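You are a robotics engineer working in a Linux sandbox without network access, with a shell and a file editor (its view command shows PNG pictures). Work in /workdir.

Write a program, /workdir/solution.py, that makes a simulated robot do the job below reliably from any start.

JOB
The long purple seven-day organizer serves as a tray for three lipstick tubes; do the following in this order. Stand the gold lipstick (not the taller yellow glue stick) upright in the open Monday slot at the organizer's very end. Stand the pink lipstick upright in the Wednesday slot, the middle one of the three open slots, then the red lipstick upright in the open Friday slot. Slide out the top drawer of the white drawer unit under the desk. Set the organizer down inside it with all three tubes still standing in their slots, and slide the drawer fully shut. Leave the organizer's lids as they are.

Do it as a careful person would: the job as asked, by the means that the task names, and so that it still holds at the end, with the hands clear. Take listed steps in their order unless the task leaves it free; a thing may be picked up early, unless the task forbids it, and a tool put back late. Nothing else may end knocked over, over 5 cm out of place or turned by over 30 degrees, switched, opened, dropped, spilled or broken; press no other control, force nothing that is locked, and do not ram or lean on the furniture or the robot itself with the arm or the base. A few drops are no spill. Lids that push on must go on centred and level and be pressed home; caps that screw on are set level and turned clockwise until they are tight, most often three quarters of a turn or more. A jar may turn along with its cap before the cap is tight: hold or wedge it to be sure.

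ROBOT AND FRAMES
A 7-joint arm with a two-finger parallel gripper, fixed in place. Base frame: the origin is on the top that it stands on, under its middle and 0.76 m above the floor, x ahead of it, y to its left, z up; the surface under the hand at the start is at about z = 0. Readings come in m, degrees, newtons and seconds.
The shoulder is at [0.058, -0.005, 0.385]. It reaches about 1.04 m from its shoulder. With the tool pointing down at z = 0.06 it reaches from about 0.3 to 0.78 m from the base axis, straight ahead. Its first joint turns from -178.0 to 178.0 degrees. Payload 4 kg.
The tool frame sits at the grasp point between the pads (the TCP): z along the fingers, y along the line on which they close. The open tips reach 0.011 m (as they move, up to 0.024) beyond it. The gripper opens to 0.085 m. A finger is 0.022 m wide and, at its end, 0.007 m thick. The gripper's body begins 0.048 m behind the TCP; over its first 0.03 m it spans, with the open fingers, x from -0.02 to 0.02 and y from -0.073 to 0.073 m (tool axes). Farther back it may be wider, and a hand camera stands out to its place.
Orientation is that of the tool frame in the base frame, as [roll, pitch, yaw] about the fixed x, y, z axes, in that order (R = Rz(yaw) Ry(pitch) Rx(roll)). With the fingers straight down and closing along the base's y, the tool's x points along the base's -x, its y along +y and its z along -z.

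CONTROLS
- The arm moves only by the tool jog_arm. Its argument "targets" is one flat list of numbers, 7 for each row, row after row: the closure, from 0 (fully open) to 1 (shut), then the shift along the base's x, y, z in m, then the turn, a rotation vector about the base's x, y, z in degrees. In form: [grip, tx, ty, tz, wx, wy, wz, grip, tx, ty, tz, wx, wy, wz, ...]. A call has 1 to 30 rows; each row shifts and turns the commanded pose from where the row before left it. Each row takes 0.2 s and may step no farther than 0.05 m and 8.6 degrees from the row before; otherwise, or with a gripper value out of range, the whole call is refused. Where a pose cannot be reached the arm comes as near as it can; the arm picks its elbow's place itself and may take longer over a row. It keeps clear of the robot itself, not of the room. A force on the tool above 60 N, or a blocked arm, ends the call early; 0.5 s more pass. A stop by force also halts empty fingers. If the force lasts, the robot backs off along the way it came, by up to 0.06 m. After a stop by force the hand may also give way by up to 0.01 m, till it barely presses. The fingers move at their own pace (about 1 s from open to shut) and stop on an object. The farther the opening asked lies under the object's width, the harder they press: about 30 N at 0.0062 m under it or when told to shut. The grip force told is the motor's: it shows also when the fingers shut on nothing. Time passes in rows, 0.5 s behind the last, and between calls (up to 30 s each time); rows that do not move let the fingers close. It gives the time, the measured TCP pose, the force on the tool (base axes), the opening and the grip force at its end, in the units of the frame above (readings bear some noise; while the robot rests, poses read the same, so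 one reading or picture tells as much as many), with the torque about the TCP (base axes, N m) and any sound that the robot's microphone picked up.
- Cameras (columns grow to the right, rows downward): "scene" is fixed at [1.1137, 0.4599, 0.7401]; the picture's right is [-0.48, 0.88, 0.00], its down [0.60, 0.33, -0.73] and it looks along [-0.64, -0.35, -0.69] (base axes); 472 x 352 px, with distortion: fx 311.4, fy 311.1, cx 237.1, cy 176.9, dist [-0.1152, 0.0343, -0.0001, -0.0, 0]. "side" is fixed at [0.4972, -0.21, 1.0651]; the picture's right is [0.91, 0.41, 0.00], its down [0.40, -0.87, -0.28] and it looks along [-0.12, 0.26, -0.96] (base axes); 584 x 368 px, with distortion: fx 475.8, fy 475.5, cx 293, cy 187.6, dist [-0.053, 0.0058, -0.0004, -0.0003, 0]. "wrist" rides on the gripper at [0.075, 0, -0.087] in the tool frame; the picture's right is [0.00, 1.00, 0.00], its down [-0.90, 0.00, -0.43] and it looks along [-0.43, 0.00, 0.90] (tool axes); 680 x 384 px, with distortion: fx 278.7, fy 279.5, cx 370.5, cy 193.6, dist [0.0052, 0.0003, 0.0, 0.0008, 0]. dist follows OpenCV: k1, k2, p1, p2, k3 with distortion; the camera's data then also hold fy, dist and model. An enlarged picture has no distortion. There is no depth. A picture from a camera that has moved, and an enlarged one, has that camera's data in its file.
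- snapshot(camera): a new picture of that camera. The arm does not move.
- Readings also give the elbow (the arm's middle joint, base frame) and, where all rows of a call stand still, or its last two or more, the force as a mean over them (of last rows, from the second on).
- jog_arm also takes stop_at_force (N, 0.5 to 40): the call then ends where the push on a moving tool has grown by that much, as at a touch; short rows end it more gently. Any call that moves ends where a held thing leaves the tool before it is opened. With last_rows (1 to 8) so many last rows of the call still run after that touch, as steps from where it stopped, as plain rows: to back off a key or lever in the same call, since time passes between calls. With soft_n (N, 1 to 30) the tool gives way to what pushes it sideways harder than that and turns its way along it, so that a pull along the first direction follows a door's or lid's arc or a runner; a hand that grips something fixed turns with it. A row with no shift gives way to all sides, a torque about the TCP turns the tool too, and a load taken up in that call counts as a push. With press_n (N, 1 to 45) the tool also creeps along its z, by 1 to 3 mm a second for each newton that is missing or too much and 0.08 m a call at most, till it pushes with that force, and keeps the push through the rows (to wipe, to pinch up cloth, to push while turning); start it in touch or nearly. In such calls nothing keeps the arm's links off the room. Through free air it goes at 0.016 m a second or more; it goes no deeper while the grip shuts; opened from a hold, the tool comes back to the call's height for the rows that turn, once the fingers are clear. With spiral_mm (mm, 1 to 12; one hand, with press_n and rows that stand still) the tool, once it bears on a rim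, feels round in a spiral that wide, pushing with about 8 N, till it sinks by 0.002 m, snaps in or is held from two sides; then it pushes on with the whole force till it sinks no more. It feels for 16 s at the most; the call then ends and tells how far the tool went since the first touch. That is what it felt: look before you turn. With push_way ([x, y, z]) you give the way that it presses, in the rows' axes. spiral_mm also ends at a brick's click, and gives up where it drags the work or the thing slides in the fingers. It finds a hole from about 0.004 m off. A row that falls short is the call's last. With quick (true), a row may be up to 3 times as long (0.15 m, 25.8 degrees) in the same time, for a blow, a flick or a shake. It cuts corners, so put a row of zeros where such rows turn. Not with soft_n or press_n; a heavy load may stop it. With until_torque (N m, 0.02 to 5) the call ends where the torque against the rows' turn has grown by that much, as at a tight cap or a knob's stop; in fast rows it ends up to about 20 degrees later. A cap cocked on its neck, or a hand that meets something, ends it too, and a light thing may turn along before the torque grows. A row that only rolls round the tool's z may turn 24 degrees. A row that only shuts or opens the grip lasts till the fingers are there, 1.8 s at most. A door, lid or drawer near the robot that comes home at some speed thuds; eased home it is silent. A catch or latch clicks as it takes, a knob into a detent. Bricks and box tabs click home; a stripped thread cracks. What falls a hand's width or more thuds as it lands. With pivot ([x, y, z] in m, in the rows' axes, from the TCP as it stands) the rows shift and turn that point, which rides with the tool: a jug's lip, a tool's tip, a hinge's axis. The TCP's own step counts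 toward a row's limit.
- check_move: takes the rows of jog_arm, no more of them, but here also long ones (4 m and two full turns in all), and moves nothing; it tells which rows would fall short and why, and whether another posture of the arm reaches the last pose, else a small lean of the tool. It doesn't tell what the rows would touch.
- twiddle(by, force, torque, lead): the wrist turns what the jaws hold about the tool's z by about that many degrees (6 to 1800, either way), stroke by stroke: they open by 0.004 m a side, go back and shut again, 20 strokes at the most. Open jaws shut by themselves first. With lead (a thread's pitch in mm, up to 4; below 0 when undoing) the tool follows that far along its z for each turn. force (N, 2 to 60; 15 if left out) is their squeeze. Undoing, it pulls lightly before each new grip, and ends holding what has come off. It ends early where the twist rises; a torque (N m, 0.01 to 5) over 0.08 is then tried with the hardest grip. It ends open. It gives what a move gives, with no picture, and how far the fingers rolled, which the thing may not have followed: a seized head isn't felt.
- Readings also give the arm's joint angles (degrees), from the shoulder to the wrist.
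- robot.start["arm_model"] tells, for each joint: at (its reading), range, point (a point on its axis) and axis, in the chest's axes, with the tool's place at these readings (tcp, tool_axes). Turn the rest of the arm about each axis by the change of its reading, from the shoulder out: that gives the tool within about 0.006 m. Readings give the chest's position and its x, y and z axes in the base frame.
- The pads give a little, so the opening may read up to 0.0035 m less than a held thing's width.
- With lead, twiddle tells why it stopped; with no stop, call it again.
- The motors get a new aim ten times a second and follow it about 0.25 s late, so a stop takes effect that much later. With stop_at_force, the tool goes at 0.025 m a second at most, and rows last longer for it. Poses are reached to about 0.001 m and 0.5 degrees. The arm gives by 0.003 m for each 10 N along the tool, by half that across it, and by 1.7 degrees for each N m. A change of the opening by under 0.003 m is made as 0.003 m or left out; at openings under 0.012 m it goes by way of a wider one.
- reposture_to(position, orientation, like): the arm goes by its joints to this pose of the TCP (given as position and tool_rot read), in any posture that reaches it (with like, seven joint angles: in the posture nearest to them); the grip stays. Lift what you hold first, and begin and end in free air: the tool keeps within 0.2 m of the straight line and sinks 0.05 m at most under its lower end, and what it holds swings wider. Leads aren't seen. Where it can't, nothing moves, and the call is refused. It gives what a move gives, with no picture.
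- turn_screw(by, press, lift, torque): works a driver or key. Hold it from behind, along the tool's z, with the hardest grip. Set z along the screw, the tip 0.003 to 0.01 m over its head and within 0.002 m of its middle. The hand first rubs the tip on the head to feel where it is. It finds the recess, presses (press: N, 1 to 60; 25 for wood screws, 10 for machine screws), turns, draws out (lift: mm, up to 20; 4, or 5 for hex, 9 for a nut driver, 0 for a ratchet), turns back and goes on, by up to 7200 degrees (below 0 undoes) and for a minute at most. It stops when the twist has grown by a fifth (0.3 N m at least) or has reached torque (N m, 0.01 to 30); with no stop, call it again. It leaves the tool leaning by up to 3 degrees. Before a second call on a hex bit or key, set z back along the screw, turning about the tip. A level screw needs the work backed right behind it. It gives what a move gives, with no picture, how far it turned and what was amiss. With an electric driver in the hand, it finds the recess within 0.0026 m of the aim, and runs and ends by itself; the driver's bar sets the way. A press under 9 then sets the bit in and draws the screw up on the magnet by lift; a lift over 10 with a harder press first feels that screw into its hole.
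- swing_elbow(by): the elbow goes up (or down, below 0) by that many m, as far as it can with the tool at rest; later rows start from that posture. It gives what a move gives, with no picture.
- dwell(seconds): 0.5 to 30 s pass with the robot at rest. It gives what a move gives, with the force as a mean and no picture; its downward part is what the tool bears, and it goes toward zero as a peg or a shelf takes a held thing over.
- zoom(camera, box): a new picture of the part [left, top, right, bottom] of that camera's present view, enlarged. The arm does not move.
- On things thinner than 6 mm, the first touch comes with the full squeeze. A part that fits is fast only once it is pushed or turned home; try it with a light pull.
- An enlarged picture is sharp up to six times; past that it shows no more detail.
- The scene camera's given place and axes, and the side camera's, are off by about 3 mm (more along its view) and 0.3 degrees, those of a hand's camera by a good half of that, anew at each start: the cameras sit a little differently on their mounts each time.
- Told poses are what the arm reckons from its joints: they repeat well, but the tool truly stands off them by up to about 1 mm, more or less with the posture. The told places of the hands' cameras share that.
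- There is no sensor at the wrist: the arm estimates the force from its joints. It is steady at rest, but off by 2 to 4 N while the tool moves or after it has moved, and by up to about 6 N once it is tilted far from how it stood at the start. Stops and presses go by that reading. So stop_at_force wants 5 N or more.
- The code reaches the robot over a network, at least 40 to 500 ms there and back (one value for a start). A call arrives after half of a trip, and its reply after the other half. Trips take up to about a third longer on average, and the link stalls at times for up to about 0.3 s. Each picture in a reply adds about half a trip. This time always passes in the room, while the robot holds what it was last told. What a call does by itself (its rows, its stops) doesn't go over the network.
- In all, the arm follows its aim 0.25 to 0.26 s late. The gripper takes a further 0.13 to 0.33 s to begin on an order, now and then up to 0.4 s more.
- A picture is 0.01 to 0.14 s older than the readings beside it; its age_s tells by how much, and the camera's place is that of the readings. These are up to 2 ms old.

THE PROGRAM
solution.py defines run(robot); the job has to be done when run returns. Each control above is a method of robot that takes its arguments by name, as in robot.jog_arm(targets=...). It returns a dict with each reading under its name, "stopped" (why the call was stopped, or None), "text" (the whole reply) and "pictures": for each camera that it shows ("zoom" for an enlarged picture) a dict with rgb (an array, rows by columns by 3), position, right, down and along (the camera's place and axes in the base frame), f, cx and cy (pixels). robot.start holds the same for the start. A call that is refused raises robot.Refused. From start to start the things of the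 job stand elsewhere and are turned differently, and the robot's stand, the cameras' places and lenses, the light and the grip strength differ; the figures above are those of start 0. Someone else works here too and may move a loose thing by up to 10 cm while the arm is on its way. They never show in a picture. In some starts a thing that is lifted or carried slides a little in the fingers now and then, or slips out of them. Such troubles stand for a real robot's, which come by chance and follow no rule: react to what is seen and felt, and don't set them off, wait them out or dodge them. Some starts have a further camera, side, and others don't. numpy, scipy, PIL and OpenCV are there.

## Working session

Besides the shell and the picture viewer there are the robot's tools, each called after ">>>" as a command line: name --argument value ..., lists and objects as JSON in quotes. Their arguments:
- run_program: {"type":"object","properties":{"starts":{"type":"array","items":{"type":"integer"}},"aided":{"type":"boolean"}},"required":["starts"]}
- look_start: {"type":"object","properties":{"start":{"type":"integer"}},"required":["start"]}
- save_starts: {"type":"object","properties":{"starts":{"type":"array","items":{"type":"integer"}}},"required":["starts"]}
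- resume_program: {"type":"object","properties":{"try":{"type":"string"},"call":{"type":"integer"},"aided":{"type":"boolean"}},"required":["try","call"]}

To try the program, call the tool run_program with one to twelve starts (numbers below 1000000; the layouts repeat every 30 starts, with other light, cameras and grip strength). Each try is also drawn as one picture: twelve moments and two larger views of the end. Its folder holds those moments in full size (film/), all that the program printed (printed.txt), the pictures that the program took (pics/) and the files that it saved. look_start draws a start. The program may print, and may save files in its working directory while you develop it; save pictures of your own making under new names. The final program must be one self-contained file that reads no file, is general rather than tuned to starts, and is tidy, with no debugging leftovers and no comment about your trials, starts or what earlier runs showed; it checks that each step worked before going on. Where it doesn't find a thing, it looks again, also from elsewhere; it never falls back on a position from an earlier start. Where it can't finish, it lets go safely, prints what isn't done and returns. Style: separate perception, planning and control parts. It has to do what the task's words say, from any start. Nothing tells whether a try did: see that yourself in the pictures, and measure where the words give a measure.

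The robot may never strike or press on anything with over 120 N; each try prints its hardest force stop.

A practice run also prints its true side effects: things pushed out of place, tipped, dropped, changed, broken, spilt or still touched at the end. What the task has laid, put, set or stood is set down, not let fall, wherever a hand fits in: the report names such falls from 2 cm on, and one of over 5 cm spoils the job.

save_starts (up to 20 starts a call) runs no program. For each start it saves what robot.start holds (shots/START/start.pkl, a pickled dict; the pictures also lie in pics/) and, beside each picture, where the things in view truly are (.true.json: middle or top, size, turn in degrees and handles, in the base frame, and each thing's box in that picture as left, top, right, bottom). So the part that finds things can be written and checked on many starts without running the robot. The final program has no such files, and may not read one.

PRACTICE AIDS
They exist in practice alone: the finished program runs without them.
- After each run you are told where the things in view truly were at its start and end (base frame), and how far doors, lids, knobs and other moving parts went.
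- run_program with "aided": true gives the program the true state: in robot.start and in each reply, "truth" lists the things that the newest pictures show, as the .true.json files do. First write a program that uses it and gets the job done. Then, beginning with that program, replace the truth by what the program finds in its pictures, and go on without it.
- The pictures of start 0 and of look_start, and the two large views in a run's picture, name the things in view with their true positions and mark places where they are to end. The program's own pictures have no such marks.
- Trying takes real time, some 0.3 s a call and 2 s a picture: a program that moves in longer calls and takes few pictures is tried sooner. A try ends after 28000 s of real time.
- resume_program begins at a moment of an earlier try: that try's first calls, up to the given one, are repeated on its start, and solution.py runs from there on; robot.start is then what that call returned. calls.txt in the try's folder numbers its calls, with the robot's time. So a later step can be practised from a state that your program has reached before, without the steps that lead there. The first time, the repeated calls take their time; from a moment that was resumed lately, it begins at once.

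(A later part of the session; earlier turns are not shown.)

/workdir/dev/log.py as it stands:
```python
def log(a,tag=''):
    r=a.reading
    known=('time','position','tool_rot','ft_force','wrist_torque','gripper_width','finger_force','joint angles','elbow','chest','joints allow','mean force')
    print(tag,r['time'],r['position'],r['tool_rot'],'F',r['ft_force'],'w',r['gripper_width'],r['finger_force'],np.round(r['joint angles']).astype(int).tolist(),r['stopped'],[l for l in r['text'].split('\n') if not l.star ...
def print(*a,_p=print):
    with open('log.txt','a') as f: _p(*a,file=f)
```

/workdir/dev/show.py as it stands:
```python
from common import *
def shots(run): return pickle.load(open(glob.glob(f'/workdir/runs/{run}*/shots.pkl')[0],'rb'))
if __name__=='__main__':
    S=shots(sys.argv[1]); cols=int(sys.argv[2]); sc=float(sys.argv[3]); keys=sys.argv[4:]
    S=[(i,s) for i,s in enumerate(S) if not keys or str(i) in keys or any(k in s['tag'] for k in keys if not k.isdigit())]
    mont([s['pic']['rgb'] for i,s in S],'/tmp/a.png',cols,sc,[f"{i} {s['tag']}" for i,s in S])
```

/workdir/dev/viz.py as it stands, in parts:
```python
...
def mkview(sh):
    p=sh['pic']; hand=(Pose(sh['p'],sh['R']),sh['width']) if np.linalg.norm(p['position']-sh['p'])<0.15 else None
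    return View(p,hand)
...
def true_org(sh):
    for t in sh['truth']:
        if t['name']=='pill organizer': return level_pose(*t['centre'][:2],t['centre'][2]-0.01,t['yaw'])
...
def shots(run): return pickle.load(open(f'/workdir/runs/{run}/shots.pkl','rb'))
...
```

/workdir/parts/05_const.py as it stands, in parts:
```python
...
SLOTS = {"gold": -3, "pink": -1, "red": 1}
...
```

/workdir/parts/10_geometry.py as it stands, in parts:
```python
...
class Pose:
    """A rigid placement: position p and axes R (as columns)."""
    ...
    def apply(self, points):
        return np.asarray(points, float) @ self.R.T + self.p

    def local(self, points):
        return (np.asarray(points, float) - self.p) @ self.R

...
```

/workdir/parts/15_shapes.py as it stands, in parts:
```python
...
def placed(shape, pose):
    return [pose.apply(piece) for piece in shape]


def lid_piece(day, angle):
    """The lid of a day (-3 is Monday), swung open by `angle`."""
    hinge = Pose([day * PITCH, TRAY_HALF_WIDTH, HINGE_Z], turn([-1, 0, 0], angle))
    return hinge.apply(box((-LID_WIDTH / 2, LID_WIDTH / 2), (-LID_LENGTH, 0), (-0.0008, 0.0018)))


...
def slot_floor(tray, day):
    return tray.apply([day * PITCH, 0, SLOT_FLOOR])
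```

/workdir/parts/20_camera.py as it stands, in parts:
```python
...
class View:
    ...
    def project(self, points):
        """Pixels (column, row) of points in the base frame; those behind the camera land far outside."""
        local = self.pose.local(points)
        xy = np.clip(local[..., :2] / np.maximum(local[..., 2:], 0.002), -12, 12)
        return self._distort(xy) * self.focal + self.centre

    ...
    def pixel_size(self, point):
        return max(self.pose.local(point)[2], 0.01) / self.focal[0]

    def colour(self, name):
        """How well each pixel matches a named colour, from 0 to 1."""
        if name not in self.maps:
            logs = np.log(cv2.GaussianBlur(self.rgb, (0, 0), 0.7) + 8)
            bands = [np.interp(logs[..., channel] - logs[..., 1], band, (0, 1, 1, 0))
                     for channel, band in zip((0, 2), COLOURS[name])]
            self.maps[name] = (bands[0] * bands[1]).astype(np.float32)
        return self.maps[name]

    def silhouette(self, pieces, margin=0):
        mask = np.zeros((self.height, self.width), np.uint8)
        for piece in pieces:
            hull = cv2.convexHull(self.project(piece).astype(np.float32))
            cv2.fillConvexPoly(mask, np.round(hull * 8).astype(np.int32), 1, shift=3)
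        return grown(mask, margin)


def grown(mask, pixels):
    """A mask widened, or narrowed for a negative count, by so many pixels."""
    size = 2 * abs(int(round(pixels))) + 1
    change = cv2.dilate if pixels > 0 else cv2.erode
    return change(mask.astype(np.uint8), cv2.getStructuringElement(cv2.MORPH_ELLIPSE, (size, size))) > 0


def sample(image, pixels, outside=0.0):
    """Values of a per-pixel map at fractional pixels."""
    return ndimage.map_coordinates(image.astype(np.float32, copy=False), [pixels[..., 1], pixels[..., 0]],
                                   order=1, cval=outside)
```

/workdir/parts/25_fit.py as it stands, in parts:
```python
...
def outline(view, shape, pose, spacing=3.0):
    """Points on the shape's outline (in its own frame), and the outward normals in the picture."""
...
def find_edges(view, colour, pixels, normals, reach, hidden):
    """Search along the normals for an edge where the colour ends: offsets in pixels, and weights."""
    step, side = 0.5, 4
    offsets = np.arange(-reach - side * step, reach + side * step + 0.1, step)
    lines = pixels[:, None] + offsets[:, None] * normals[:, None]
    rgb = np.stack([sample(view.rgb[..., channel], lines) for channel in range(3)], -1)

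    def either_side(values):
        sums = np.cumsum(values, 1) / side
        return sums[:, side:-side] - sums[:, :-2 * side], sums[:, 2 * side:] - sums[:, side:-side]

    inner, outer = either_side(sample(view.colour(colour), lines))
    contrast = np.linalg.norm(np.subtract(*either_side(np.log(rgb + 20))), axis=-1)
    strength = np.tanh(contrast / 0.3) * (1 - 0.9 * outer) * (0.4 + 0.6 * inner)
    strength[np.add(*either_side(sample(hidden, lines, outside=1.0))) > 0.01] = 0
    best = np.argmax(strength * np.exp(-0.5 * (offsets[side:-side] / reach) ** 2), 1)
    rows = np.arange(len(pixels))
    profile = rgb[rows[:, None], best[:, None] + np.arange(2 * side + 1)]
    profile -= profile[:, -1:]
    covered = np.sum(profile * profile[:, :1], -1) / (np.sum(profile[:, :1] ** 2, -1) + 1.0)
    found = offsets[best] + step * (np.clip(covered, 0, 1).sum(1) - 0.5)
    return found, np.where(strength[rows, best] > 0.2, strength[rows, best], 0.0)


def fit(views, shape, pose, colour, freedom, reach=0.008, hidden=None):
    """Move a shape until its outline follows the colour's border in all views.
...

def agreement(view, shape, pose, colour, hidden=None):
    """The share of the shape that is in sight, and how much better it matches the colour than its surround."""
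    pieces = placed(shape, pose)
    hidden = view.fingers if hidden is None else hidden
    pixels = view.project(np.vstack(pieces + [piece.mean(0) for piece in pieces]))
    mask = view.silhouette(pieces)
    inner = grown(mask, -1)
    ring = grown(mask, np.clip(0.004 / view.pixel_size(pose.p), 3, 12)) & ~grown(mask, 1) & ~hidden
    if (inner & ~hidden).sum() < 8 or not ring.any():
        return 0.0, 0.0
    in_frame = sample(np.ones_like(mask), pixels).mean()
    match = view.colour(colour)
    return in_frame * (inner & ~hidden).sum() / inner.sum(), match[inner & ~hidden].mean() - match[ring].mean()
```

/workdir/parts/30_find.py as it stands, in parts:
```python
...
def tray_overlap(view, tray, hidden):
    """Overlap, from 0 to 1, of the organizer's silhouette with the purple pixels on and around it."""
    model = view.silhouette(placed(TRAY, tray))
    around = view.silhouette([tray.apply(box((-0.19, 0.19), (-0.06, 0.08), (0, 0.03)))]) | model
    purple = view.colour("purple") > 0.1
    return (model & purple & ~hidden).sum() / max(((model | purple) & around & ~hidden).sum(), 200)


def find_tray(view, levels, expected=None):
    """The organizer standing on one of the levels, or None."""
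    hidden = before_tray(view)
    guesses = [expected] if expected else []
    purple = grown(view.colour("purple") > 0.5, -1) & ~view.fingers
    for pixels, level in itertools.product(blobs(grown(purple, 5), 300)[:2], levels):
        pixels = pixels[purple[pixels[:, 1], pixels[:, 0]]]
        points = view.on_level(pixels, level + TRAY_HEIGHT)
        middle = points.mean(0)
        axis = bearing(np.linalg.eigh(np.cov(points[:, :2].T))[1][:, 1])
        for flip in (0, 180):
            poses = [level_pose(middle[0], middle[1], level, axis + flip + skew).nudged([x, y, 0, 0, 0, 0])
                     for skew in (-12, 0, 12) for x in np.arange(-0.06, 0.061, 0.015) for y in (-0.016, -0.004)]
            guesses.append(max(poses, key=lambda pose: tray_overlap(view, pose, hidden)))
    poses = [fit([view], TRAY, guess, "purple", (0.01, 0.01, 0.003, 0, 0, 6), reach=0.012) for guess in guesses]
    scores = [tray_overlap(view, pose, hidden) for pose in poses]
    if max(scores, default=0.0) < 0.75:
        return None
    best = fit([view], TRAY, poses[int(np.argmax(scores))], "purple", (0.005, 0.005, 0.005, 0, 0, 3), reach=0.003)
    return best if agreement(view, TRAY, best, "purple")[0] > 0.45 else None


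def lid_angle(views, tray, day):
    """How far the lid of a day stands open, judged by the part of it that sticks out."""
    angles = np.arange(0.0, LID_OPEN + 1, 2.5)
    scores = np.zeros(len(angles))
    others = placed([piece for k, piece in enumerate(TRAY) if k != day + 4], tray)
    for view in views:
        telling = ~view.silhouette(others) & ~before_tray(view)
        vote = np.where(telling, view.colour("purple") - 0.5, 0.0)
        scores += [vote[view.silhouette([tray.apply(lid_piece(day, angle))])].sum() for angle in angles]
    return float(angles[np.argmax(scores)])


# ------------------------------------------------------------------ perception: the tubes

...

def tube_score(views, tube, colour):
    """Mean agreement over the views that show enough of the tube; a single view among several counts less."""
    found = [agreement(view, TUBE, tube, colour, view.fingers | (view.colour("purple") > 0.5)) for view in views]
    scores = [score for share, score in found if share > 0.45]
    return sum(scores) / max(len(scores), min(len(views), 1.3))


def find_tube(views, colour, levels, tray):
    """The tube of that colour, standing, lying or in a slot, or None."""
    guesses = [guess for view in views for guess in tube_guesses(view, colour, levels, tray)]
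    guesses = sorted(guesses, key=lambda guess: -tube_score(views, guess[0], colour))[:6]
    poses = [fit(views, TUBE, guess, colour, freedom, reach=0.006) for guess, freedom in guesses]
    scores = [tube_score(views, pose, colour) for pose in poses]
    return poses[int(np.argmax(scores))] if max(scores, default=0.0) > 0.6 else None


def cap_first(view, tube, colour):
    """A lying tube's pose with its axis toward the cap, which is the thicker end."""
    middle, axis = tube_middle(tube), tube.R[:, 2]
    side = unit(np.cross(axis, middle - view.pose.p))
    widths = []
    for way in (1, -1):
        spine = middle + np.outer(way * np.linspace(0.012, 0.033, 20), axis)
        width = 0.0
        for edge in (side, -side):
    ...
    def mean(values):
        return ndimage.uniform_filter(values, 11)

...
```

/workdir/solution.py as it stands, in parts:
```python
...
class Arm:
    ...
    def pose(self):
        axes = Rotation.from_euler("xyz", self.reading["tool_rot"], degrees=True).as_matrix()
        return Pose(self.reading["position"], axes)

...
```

View /tmp/a.png

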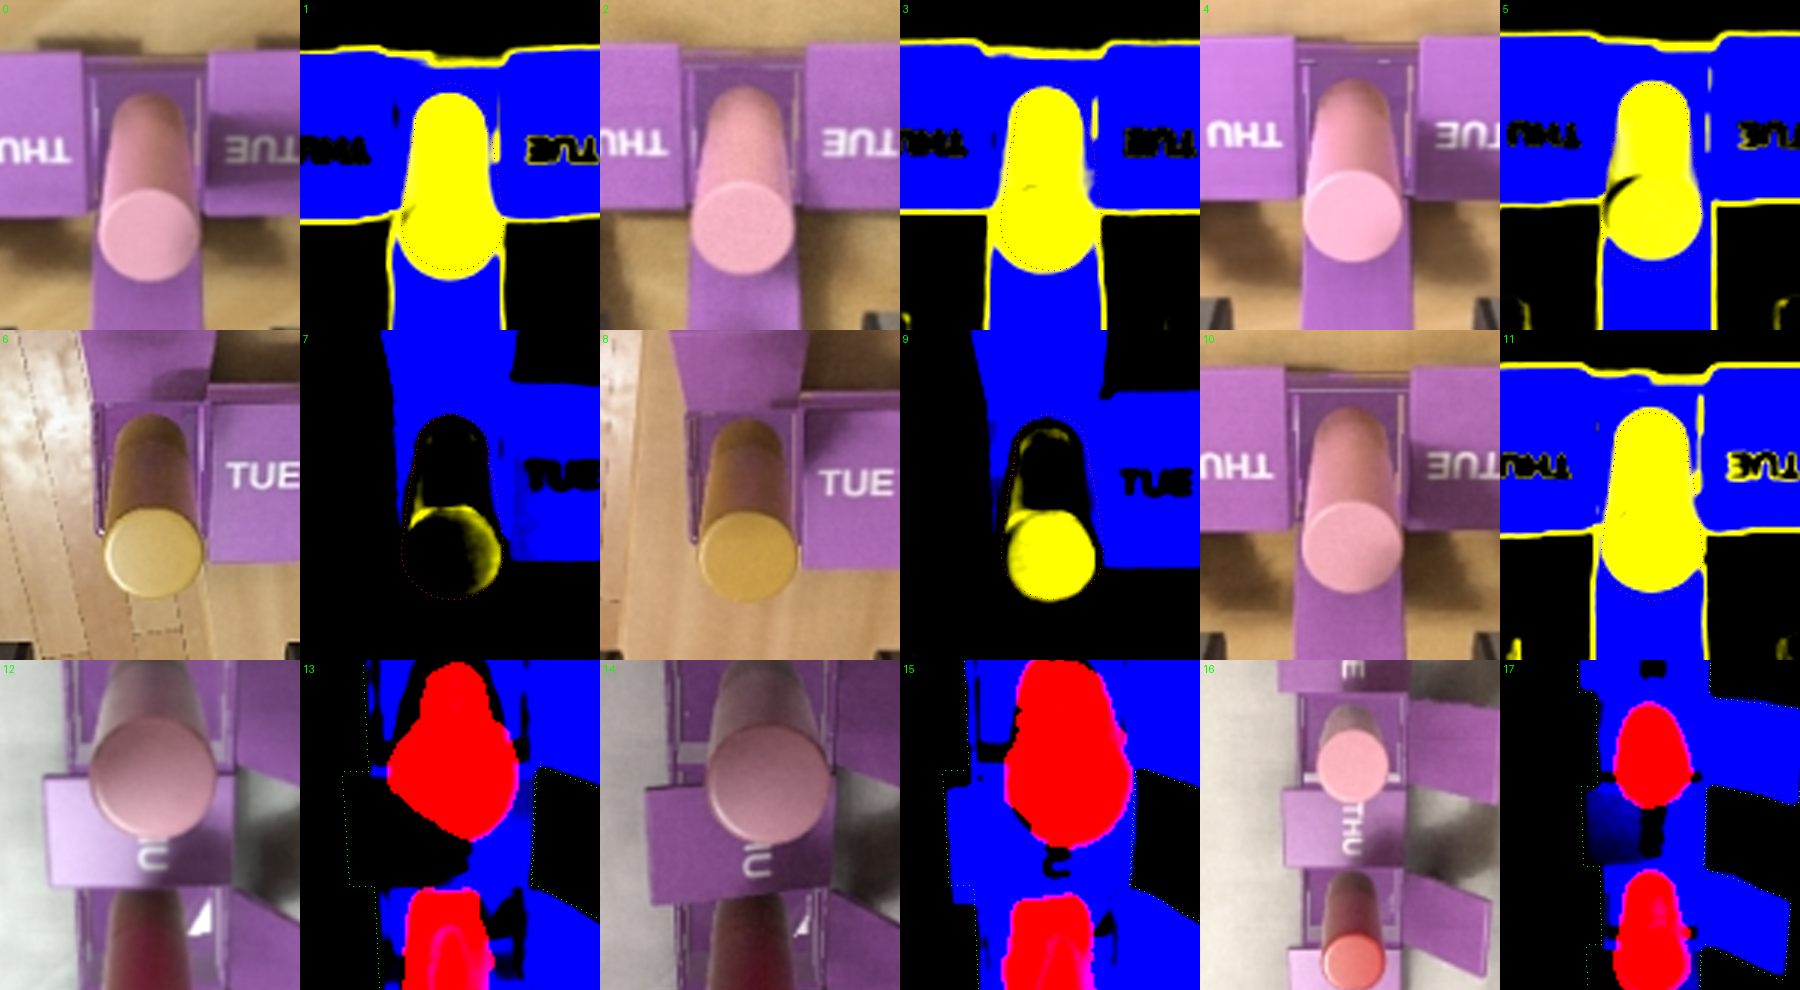

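```bash
cd /workdir; python3 - <<'P'
s=open('parts/25_fit.py').read()
a=s.index('def agreement')
s=s[:a]+'''def agreement(view, shape, pose, colour, covered=False):
    """The share of the shape that is in sight, and how much better it matches the colour than its surround."""
    pieces = placed(shape, pose)
    mask = view.silhouette(pieces)
    inner = grown(mask, -1)
    shown = inner & ~(view.fingers | covered)
    ring = grown(mask, np.clip(0.004 / view.pixel_size(pose.p), 3, 12)) & ~grown(mask, 1) & ~view.fingers
    if shown.sum() < 8 or not ring.any():
        return 0.0, 0.0
    in_frame = sample(np.ones_like(mask), view.project(np.vstack(pieces))).mean()
    match = view.colour(colour)
    return in_frame * shown.sum() / inner.sum(), match[shown].mean() - match[ring].mean()


def edge_support(view, shape, pose, hidden):
    """How much of the shape's visible outline lies on edges of any colour, from 0 to 1."""
    points, normals = outline(view, shape, pose, spacing=2.0)
    lines = view.project(pose.apply(points))[:, None] + np.arange(-2.5, 2.6)[:, None] * normals[:, None]
    lines = lines[sample(hidden, lines, outside=1.0).max(1) < 0.01]
    logs = np.log(view.rgb_at(lines) + 20)
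    contrast = np.linalg.norm(logs[:, 3:] - logs[:, :-3], axis=-1).max(1)
    return float(np.clip((contrast - 0.08) / 0.15, 0, 1).sum() / max(len(lines), 0.4 * len(points), 1))
'''
s=s.replace("rgb = np.stack([sample(view.rgb[..., channel], lines) for channel in range(3)], -1)","rgb = view.rgb_at(lines)")
open('parts/25_fit.py','w').write(s)
s=open('parts/20_camera.py').read()
s=s.replace('''    def colour(self''','''    def rgb_at(self, pixels):
        return np.stack([sample(self.rgb[..., channel], pixels) for channel in range(3)], -1)

    def colour(self''')
open('parts/20_camera.py','w').write(s)
s=open('parts/30_find.py').read()
s=s.replace('''    scores = [tray_overlap(view, pose, hidden) for pose in poses]
    if max(scores, default=0.0) < 0.75:''','''    scores = [tray_overlap(view, pose, hidden) + 0.04 * (guess is expected) for pose, guess in zip(poses, guesses)]
    if max(scores, default=0.0) < 0.62:''')
a=s.index('def lid_angle'); b=s.index('# ------------------------------------------------------------------ perception: the tubes')
s=s[:a]+'''def lid_angle(views, tray, day, tubes):
    """How far the shut lid of a day has come open, judged by its edges."""
    angles = np.arange(0.0, 70.0, 2.5)
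    scores = np.where(angles == 0, 0.05, 0.0) * len(views)
    for view in views:
        hidden = view.fingers | view.silhouette([piece for tube in tubes for piece in placed(TUBE, tube)], 2)
        scores += [edge_support(view, [lid_piece(day, angle)], tray, hidden) for angle in angles]
    if DEBUG: print(scores.round(2)[:16])
    return float(angles[np.argmax(scores)])


'''+s[b:]
a=s.index('def tube_score'); b=s.index('def find_tube(')
s=s[:a]+'''def tube_score(views, tube, colour):
    """How well colour and edges bear a tube out, in the views that show enough of it."""
    scores = []
    for view in views:
        share, match = agreement(view, TUBE, tube, colour, covered=view.colour("purple") > 0.5)
        if share > 0.45:
            scores.append(0.6 * match + 0.4 * edge_support(view, TUBE, tube, view.fingers))
    return sum(scores) / max(len(scores), min(len(views), 1.25))


def tube_in_slot(view, tray, colour):
    """The tube if it stands upright in its slot, else None. Its sides may mirror the organizer's colour."""
    guess = Pose(slot_floor(tray, SLOTS[colour]), tray.R)
    for reach in (0.008, 0.003):
        guess = fit([view], TUBE, guess, colour, (0.003, 0.005, 0, 0, 0, 0), reach)
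    offset = tray.local(guess.p) - tray.local(slot_floor(tray, SLOTS[colour]))
    share, purple = agreement(view, TUBE, guess, "purple")
    support = edge_support(view, TUBE, guess, view.fingers)
    if DEBUG: print(colour, offset.round(4), round(share, 2), round(purple, 2), round(support, 2))
    inside = abs(offset[0]) < 0.006 and abs(offset[1]) < 0.011
    return guess if inside and share > 0.6 and purple < -0.2 and support > 0.7 else None


'''+s[b:]
open('parts/30_find.py','w').write(s)
P
echo "DEBUG=False" >> parts/05_const.py
cd dev; cat > t10.py <<'P'
import viz
from viz import *
viz.DEBUG=True
for run in ('007_start21','007_start4','008_start8','008_start22','008_start0'):
    S=shots(run); print(run)
    for i in (6,9,17,25,43,44):
        sh=S[i]; v=mkview(sh); T=find_tray(v,[0,-0.206],true_org(sh)); print('-',sh['tag'],[round(t['now']) for t in sh['truth'] if 'thursday' in t['name']])
        tubes=[tube_in_slot(v,T,n) for n in SLOTS]
        if i>=25: print(lid_angle([v],T,0,[Pose(slot_floor(T,d)) for d in SLOTS.values()]))
P
python3 t10.py | sed 's/  */ /g' | awk '/^(-|00)/{printf "\n%s",$0;next}{printf " | %s",$0}'
```

```text
007_start21
- gold above [0] | gold [ 0.0014 -0.0094 0. ] 1.0 0.32 0.73 | pink [-0.0011 -0.0023 0. ] 1.0 0.07 0.39 | red [0.0028 0.0046 0. ] 1.0 -0.03 0.37
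- gold placed [0] | gold [0. 0.0001 0. ] 1.0 -0.73 1.0 | pink [-0.002 -0.0015 0. ] 1.0 0.05 0.38 | red [0.003 0.0007 0. ] 1.0 0.07 0.36
- pink placed [0] | gold [-0.0011 0.0002 0. ] 1.0 -0.6 0.99 | pink [-0.0005 -0.0003 0. ] 1.0 -0.76 0.98 | red [-0.002 -0.0085 0. ] 1.0 0.22 0.45
- red placed [0] | gold [-0.0018 0.0005 0. ] 1.0 -0.45 0.94 | pink [-0.001 -0.0004 0. ] 1.0 -0.74 0.98 | red [-0.0001 -0.0015 0. ] 1.0 -0.75 1.0 | [1.01 0.95 0.97 0.97 0.93 0.71 0.67 0.67 0.67 0.66 0.63 0.63 0.69 0.91 0.95 0.95] | 0.0
- org placed [0] | gold [-0.0012 0.0002 0. ] 0.91 -0.85 1.0 | pink [-0.0004 -0.0003 0. ] 1.0 -0.64 0.96 | red [ 0.0003 -0.0014 0. ] 1.0 -0.49 0.99 | [1.03 0.97 0.93 0.9 0.9 0.83 0.83 0.79 0.72 0.7 0.7 0.59 0.53 0.67 0.69 0.71] | 0.0
- org placed high [0] | gold [-0.0021 0.0009 0. ] 1.0 -0.55 1.0 | pink [-0.0006 -0.0002 0. ] 1.0 -0.65 0.97 | red [ 0.0006 -0.0012 0. ] 1.0 -0.4 0.99 | [0.93 0.88 0.87 0.86 0.85 0.84 0.83 0.8 0.78 0.73 0.74 0.71 0.64 0.63 0.65 0.63] | 67.5
007_start4
- gold above [0] | gold [-0.0019 -0.0118 0. ] 1.0 0.52 0.71 | pink [-0.0028 -0.004 0. ] 1.0 0.08 0.39 | red [0.0026 0.0001 0. ] 1.0 0.07 0.35
- gold placed [0] | gold [-0.0003 -0.0002 0. ] 1.0 -0.71 1.0 | pink [-0.0027 -0.001 0. ] 1.0 0.03 0.36 | red [-0.0017 0.0032 0. ] 1.0 -0.01 0.35
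- pink placed [0] | gold [-0.0008 0.0003 0. ] 1.0 -0.6 0.99 | pink [-0.0003 0.0002 0. ] 1.0 -0.75 1.0 | red [-0.0023 -0.0045 0. ] 1.0 0.09 0.33
- red placed [0] | gold [-0.0009 0.0004 0. ] 1.0 -0.45 1.0 | pink [-0.0005 0.0002 0. ] 1.0 -0.72 1.0 | red [-0.0002 -0.0004 0. ] 1.0 -0.77 1.0 | [1.05 1. 1. 1. 0.9 0.79 0.72 0.71 0.69 0.69 0.68 0.67 0.67 0.66 0.63 0.63] | 0.0
- org placed [0] | gold [-0.0012 -0.0002 0. ] 0.83 -0.8 1.0 | pink [-0.0001 0.0002 0. ] 1.0 -0.65 0.96 | red [ 0.0005 -0.0001 0. ] 1.0 -0.53 0.99 | [1.04 0.98 0.95 0.91 0.87 0.81 0.82 0.76 0.74 0.75 0.76 0.67 0.53 0.65 0.69 0.7 ] | 0.0
- org placed high [0] | gold [-0.0016 -0.0001 0. ] 1.0 -0.61 1.0 | pink [0. 0.0003 0. ] 1.0 -0.73 0.98 | red [0.0008 0. 0. ] 1.0 -0.47 0.99 | [0.91 0.87 0.87 0.86 0.86 0.85 0.85 0.84 0.77 0.7 0.67 0.69 0.68 0.65 0.64 0.66] | 67.5
008_start8
- gold above [0] | gold [0.002 0.0053 0. ] 1.0 0.13 0.62 | pink [-0.0031 0.0051 0. ] 1.0 0.11 0.36 | red [0.002 0.0006 0. ] 1.0 0.2 0.35
- gold placed [0] | gold [0.0013 0.0028 0. ] 1.0 -0.54 0.95 | pink [-0.003 0.0102 0. ] 1.0 0.15 0.42 | red [0.0012 0.001 0. ] 1.0 0.21 0.36
- pink placed [0] | gold [0.0016 0.0027 0. ] 1.0 -0.42 1.0 | pink [0.0011 0.0023 0. ] 1.0 -0.34 0.98 | red [-0.0029 0.0058 0. ] 1.0 0.14 0.35
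- red placed [0] | gold [-0.0017 0.0011 0. ] 1.0 -0.29 0.85 | pink [0.0009 0.0023 0. ] 1.0 -0.12 0.95 | red [0.0017 0.0007 0. ] 1.0 -0.55 1.0 | [1.04 0.99 0.98 0.97 0.93 0.82 0.72 0.67 0.66 0.66 0.65 0.62 0.6 0.59 0.63 0.67] | 0.0
- org placed [14] | gold [0.0006 0.0019 0. ] 0.89 -0.99 1.0 | pink [0.0008 0.0023 0. ] 1.0 -0.83 0.99 | red [ 0.0014 -0.0002 0. ] 1.0 -0.76 0.98 | [0.77 0.73 0.75 0.83 0.95 1. 1. 1. 0.96 0.9 0.87 0.8 0.55 0.64 0.65 0.66] | 15.0
- org placed high [14] | gold [-0.0004 0.0027 0. ] 1.0 -0.68 1.0 | pink [0.001 0.0023 0. ] 1.0 -0.91 1.0 | red [0.0017 0.0002 0. ] 1.0 -0.64 1.0 | [0.91 0.94 0.97 0.99 1. 1. 1. 1. 1. 1. 1. 1. 0.93 0.74 0.66 0.67] | 15.0
008_start22
- gold above [0] | gold [-0.0005 0.0139 0. ] 1.0 0.37 0.69 | pink [-0.0026 0.0095 0. ] 1.0 0.15 0.39 | red [ 0.0025 -0.0002 0. ] 1.0 0.21 0.33
- gold placed [0] | gold [0.0006 0.0017 0. ] 1.0 -0.52 0.97 | pink [-0.0033 0.0097 0. ] 1.0 0.15 0.4 | red [0.002 0.0001 0. ] 1.0 0.21 0.32
- pink placed [0] | gold [0.0007 0.0016 0. ] 1.0 -0.34 1.0 | pink [0.0013 0.0015 0. ] 1.0 -0.32 0.99 | red [-0.0028 0.0057 0. ] 1.0 0.15 0.36
- red placed [0] | gold [-0.0001 0.0014 0. ] 1.0 -0.29 0.95 | pink [0.0014 0.0016 0. ] 1.0 -0.04 0.96 | red [ 0.0011 -0.0002 0. ] 1.0 -0.38 1.0 | [1.05 0.99 0.98 0.94 0.89 0.76 0.71 0.68 0.66 0.62 0.59 0.58 0.57 0.56 0.59 0.65] | 0.0
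- org placed [0] | gold [0.0002 0.0015 0. ] 0.85 -0.96 1.0 | pink [0.0016 0.0013 0. ] 1.0 -0.63 0.99 | red [ 0.001 -0.0001 0. ] 1.0 -0.59 1.0 | [1.05 1. 0.98 0.94 0.84 0.83 0.81 0.74 0.74 0.73 0.76 0.5 0.49 0.65 0.66 0.66] | 0.0
- org placed high [0] | gold [-0.0011 0.0021 0. ] 1.0 -0.62 1.0 | pink [0.0017 0.0015 0. ] 1.0 -0.78 0.99 | red [0.0012 0.0004 0. ] 1.0 -0.46 1.0 | [0.99 0.92 0.92 0.91 0.91 0.91 0.89 0.84 0.8 0.74 0.71 0.76 0.66 0.65 0.64 0.65] | 0.0
008_start0
- gold above [0] | gold [-0.0012 0.0131 0. ] 1.0 0.43 0.62 | pink [-0.0019 0.0098 0. ] 1.0 0.15 0.44 | red [ 0.0023 -0.0002 0. ] 1.0 0.22 0.38
- gold placed [0] | gold [0.0009 0.0013 0. ] 1.0 -0.52 0.99 | pink [-0.003 0.0092 0. ] 1.0 0.18 0.39 | red [ 0.0017 -0.0016 0. ] 1.0 0.23 0.38
- pink placed [0] | gold [0.001 0.0011 0. ] 1.0 -0.39 0.98 | pink [ 0.0003 -0.0006 0. ] 1.0 -0.57 1.0 | red [-0.0031 0.0053 0. ] 1.0 0.16 0.39
- red placed [0] | gold [0.0009 0.001 0. ] 1.0 -0.3 0.94 | pink [ 0.0002 -0.0006 0. ] 1.0 -0.53 0.99 | red [0.0002 0.0005 0. ] 1.0 -0.59 1.0 | [1. 0.96 0.95 0.95 0.94 0.93 0.92 0.91 0.9 0.89 0.89 0.88 0.87 0.86 0.88 0.86] | 0.0
- org placed [0] | gold [0.0001 0.0017 0. ] 1.0 -0.17 0.82 | pink [-0.0004 -0.0006 0. ] 1.0 -0.33 0.98 | red [-0.0002 0.0004 0. ] 1.0 -0.55 1.0 | [1.05 0.99 0.98 0.93 0.87 0.85 0.84 0.79 0.83 0.83 0.81 0.74 0.78 0.83 0.86 0.86] | 0.0
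- org placed high [0] | gold [0. 0.0018 0. ] 1.0 -0.33 1.0 | pink [-0.0007 -0.0003 0. ] 1.0 -0.41 0.99 | red [0.0006 0. 0. ] 1.0 -0.65 1.0 | [1.01 0.96 0.98 0.98 0.97 0.96 0.95 0.93 0.91 0.88 0.86 0.84 0.82 0.78 0.79 0.79] | 0.0
```

```bash
cd /workdir && ls -la . parts old dev && cat build.sh && cat parts/00_head.py parts/05_const.py parts/10_geometry.py parts/15_shapes.py
```

```text
.:
total 68
drwxr-xr-x 10 agent agent  4096 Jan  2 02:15 .
drwxr-xr-x 22 root  root   4096 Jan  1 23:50 ..
drwxr-xr-x  2 agent agent  4096 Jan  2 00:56 __pycache__
-rwxr-xr-x  1 agent agent   300 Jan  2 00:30 build.sh
drwxr-xr-x  2 agent agent  4096 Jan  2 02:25 dev
-rw-r--r--  1 agent agent   746 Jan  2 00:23 mont.py
drwxr-xr-x  2 agent agent  4096 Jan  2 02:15 old
drwxr-xr-x  2 agent agent  4096 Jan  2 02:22 parts
drwxr-xr-x  2 agent agent  4096 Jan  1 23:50 pics
drwxr-xr-x 19 agent agent  4096 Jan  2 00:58 runs
drwxr-xr-x 32 agent agent  4096 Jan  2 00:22 shots
-rw-r--r--  1 agent agent 16207 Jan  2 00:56 solution.py
drwxr-xr-x  3 agent agent  4096 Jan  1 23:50 start0
-rw-r--r--  1 agent agent   870 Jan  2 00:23 tab.py

dev:
total 100
drwxr-xr-x  2 agent agent 4096 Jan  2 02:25 .
drwxr-xr-x 10 agent agent 4096 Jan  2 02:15 ..
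-rw-r--r--  1 agent agent 1601 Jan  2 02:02 c1.py
-rw-r--r--  1 agent agent  556 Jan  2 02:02 c2.py
-rw-r--r--  1 agent agent 1919 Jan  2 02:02 common.py
-rw-r--r--  1 agent agent 1975 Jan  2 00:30 e2.py
-rw-r--r--  1 agent agent  787 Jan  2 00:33 e3.py
-rw-r--r--  1 agent agent 6146 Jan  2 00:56 e4.py
-rw-r--r--  1 agent agent  568 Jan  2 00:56 log.py
-rw-r--r--  1 agent agent 1410 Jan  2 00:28 m1.py
-rw-r--r--  1 agent agent  851 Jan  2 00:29 m2.py
-rw-r--r--  1 agent agent  872 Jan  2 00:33 m3.py
-rw-r--r--  1 agent agent  449 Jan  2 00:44 show.py
-rw-r--r--  1 agent agent 1013 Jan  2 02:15 t1.py
-rw-r--r--  1 agent agent  487 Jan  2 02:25 t10.py
-rw-r--r--  1 agent agent  725 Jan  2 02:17 t2.py
-rw-r--r--  1 agent agent  937 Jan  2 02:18 t3.py
-rw-r--r--  1 agent agent 1192 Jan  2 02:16 t4.py
-rw-r--r--  1 agent agent  873 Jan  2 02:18 t5.py
-rw-r--r--  1 agent agent  693 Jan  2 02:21 t6.py
-rw-r--r--  1 agent agent  628 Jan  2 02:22 t7.py
-rw-r--r--  1 agent agent 1739 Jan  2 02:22 t8.py
-rw-r--r--  1 agent agent  894 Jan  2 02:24 t9.py
-rw-r--r--  1 agent agent 2203 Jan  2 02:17 viz.py

old:
total 20
drwxr-xr-x  2 agent agent 4096 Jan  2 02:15 .
drwxr-xr-x 10 agent agent 4096 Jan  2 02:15 ..
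-rw-r--r--  1 agent agent 3691 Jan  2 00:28 50_kinematics.py
-rw-r--r--  1 agent agent 3210 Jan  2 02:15 70_arm.py
-rw-r--r--  1 agent agent 3210 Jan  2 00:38 70_arm_dev.py

parts:
total 52
drwxr-xr-x  2 agent agent  4096 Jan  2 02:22 .
drwxr-xr-x 10 agent agent  4096 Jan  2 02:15 ..
-rw-r--r--  1 agent agent   255 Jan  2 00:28 00_head.py
-rw-r--r--  1 agent agent  1283 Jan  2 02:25 05_const.py
-rw-r--r--  1 agent agent  2762 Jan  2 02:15 10_geometry.py
-rw-r--r--  1 agent agent  2912 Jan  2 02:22 15_shapes.py
-rw-r--r--  1 agent agent  3736 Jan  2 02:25 20_camera.py
-rw-r--r--  1 agent agent  6034 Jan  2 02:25 25_fit.py
-rw-r--r--  1 agent agent 13039 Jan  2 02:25 30_find.py
#!/bin/bash
# build.sh [dev main]  -> solution.py
cd /workdir
python3 - "$@" <<'P'
import sys,glob
files=sorted(glob.glob('parts/*.py'))+sys.argv[1:]
open('solution.py','w').write('\n\n\n'.join(open(f).read().strip('\n') for f in files)+'\n')
P
python3 -m py_compile solution.py && wc -l solution.py
"""Stand three lipsticks in a pill organizer and put the organizer away in the top drawer."""

import itertools

import cv2
import numpy as np
from scipy import ndimage
from scipy.optimize import least_squares
from scipy.spatial.transform import Rotation
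# ------------------------------------------------------------------ the things (metres, degrees)

MAX_OPENING = 0.085
FLOOR_Z = -0.76

TUBE_LENGTH, TUBE_RADIUS = 0.075, 0.0108
FOOT_LENGTH, FOOT_RADIUS = 0.029, 0.0103

# Organizer frame: origin under its middle, x from Monday to Sunday, y toward the hinges.
TRAY_HALF_LENGTH, TRAY_HALF_WIDTH, TRAY_HEIGHT = 0.108, 0.02, 0.02
PITCH, SLOT_FLOOR = 0.031, 0.004
HINGE_Z, LID_LENGTH, LID_WIDTH, LID_OPEN = 0.021, 0.046, 0.0293, 125.0
SLOTS = {"gold": -3, "pink": -1, "red": 1}

# Handle frame: origin in the middle of the bar, x along it, y the way the drawer slides out.
HANDLE_SPAN, HANDLE_RADIUS, HANDLE_STANDOFF, HANDLE_BEND = 0.12, 0.005, 0.034, 0.011

# Soft bands of log(red / green) and log(blue / green): zero, full, full, zero.
COLOURS = {
    "purple": ((0.22, 0.32, 0.75, 0.9), (0.12, 0.28, 1.0, 1.2)),
    "pink": ((0.18, 0.26, 0.56, 0.68), (-0.27, -0.15, 0.18, 0.3)),
    "red": ((0.5, 0.68, 9.0, 10.0), (-0.62, -0.46, 0.35, 0.5)),
    "gold": ((0.0, 0.08, 0.48, 0.58), (-1.25, -1.05, -0.64, -0.48)),
    "brass": ((0.05, 0.12, 0.55, 0.7), (-2.5, -2.0, -0.58, -0.38)),
    "wood": ((0.08, 0.14, 0.4, 0.48), (-0.62, -0.52, -0.26, -0.18)),
    "white": ((-0.12, -0.06, 0.15, 0.21), (-0.32, -0.24, 0.08, 0.15)),
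}
DEBUG=False
# ------------------------------------------------------------------ geometry

UP = np.array([0.0, 0.0, 1.0])


def unit(v):
    v = np.asarray(v, float)
    return v / np.linalg.norm(v)


def heading(angle):
    """Level unit vector at `angle` (degrees) from the base's x."""
    a = np.radians(angle)
    return np.array([np.cos(a), np.sin(a), 0.0])


def bearing(v):
    return float(np.degrees(np.arctan2(v[1], v[0])))


def wrap(angle):
    return (angle + 180.0) % 360.0 - 180.0


def turn(axis, degrees):
    return Rotation.from_rotvec(unit(axis) * np.radians(degrees)).as_matrix()


def rotvec(matrix):
    return Rotation.from_matrix(matrix).as_rotvec()


def angle_between(a, b):
    return float(np.degrees(np.arccos(np.clip(unit(a) @ unit(b), -1.0, 1.0))))


def axes_along(z):
    """Right-handed axes with the given z and a level y."""
    z = unit(z)
    y = unit(np.cross(UP, z)) if abs(z[2]) < 0.99999 else np.array([0.0, 1.0, 0.0])
    return np.column_stack([np.cross(y, z), y, z])


def tool_axes(yaw, lean=0.0):
    """Fingers down with the camera toward `yaw`; `lean` swings the tips toward the camera's side."""
    x = heading(yaw)
    axes = np.column_stack([x, np.cross(-UP, x), -UP])
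    return turn(axes[:, 1], lean) @ axes


class Pose:
    """A rigid placement: position p and axes R (as columns)."""

    def __init__(self, p, R=None):
        self.p = np.array(p, float)
        self.R = np.eye(3) if R is None else np.array(R, float)

    def __matmul__(self, other):
        return Pose(self.apply(other.p), self.R @ other.R)

    def apply(self, points):
        return np.asarray(points, float) @ self.R.T + self.p

    def local(self, points):
        return (np.asarray(points, float) - self.p) @ self.R

    def inverse(self):
        return Pose(-self.p @ self.R, self.R.T)

    def shifted(self, shift):
        return Pose(self.p + shift, self.R)

    def nudged(self, change):
        """Shifted and turned in its own axes by (x, y, z, and a rotation vector in degrees)."""
        return self @ Pose(change[:3], Rotation.from_rotvec(np.radians(change[3:])).as_matrix())

    def toward(self, other, share):
        step = Rotation.from_rotvec(share * rotvec(other.R @ self.R.T)).as_matrix()
        return Pose(self.p + share * (other.p - self.p), step @ self.R)

    def gap(self, other):
        """Distance (m) and angle (degrees) to another pose."""
        return (float(np.linalg.norm(other.p - self.p)),
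                float(np.degrees(np.linalg.norm(rotvec(other.R @ self.R.T)))))

    @property
    def yaw(self):
        return bearing(self.R[:, 0])

    @property
    def tilt(self):
        return angle_between(self.R[:, 2], UP)


def level_pose(x, y, z, yaw):
    return Pose([x, y, z], turn(UP, yaw))
# ------------------------------------------------------------------ shapes, as lists of convex pieces

def box(xs, ys, zs):
    return np.array(list(itertools.product(xs, ys, zs)), float)


def rod(start, end, radius, sides=24, bevel=0.001):
    axes = axes_along(np.subtract(end, start))
    angles = np.linspace(0, 2 * np.pi, sides, endpoint=False)
    ring = np.outer(np.cos(angles), axes[:, 0]) + np.outer(np.sin(angles), axes[:, 1])
    inset = bevel * axes[:, 2]
    return np.vstack([(radius - bevel) * ring + start, radius * ring + start + inset,
                      (radius - bevel) * ring + end, radius * ring + end - inset])


def placed(shape, pose):
    return [pose.apply(piece) for piece in shape]


def lid_piece(day, angle):
    """The lid of a day (-3 is Monday), swung open by `angle`."""
    hinge = Pose([day * PITCH, TRAY_HALF_WIDTH, HINGE_Z], turn([-1, 0, 0], angle))
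    return hinge.apply(box((-LID_WIDTH / 2, LID_WIDTH / 2), (-LID_LENGTH, 0), (-0.0008, 0.0018)))


def handle_shape():
    bend = [(HANDLE_SPAN / 2 - HANDLE_BEND * (1 - np.sin(a)), -HANDLE_BEND * (1 - np.cos(a)), 0)
            for a in np.linspace(0, np.pi / 2, 3)]
    right = np.array(bend + [(HANDLE_SPAN / 2, -HANDLE_STANDOFF, 0)])
    spine = np.vstack([right[::-1] * [-1, 1, 1], right])
    return [rod(a, b, HANDLE_RADIUS, 12, 0.0) for a, b in zip(spine, spine[1:])]


def tip_reach(opening):
    """How far the finger tips stand beyond the TCP."""
    return np.sqrt(0.057 ** 2 - (opening / 2 - 0.005) ** 2) - 0.032


def finger_boxes(opening):
    """Both fingers with their linkage, as (x, y, z) ranges in the tool frame."""
    half, tip = opening / 2, tip_reach(opening)
    right = [((-0.011, 0.011), (half, half + 0.008), (tip - 0.018, tip)),
             ((-0.011, 0.011), (half, half + 0.014), (tip - 0.036, tip - 0.018)),
             ((-0.014, 0.014), (half, half + 0.026), (tip - 0.046, tip - 0.036)),
             ((-0.02, 0.02), (min(half, 0.02), half + 0.034), (-0.05, tip - 0.046)),
             ((-0.02, 0.02), (0.012, max(half + 0.034, 0.06)), (-0.078, -0.048))]
    return right + [(x, (-y[1], -y[0]), z) for x, y, z in right]


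HAND_BOXES = [((-0.02, 0.02), (-0.04, 0.04), (-0.078, -0.062)),
              ((-0.038, 0.038), (-0.062, 0.062), (-0.1, -0.078)),
              ((-0.046, 0.046), (-0.046, 0.046), (-0.35, -0.1)),
              ((0.0, 0.097), (-0.018, 0.018), (-0.12, -0.074)),
              ((0.0, 0.085), (-0.048, 0.048), (-0.2, -0.135))]
TUBE = [rod((0, 0, 0), (0, 0, FOOT_LENGTH), FOOT_RADIUS),
        rod((0, 0, FOOT_LENGTH), (0, 0, TUBE_LENGTH), TUBE_RADIUS)]
TRAY_BODY = box((-TRAY_HALF_LENGTH, TRAY_HALF_LENGTH), (-TRAY_HALF_WIDTH, TRAY_HALF_WIDTH), (0, TRAY_HEIGHT))
TRAY = [TRAY_BODY] + [lid_piece(day, LID_OPEN * (day in SLOTS.values())) for day in range(-3, 4)]
HANDLE = handle_shape()


def slot_floor(tray, day):
    return tray.apply([day * PITCH, 0, SLOT_FLOOR])
```

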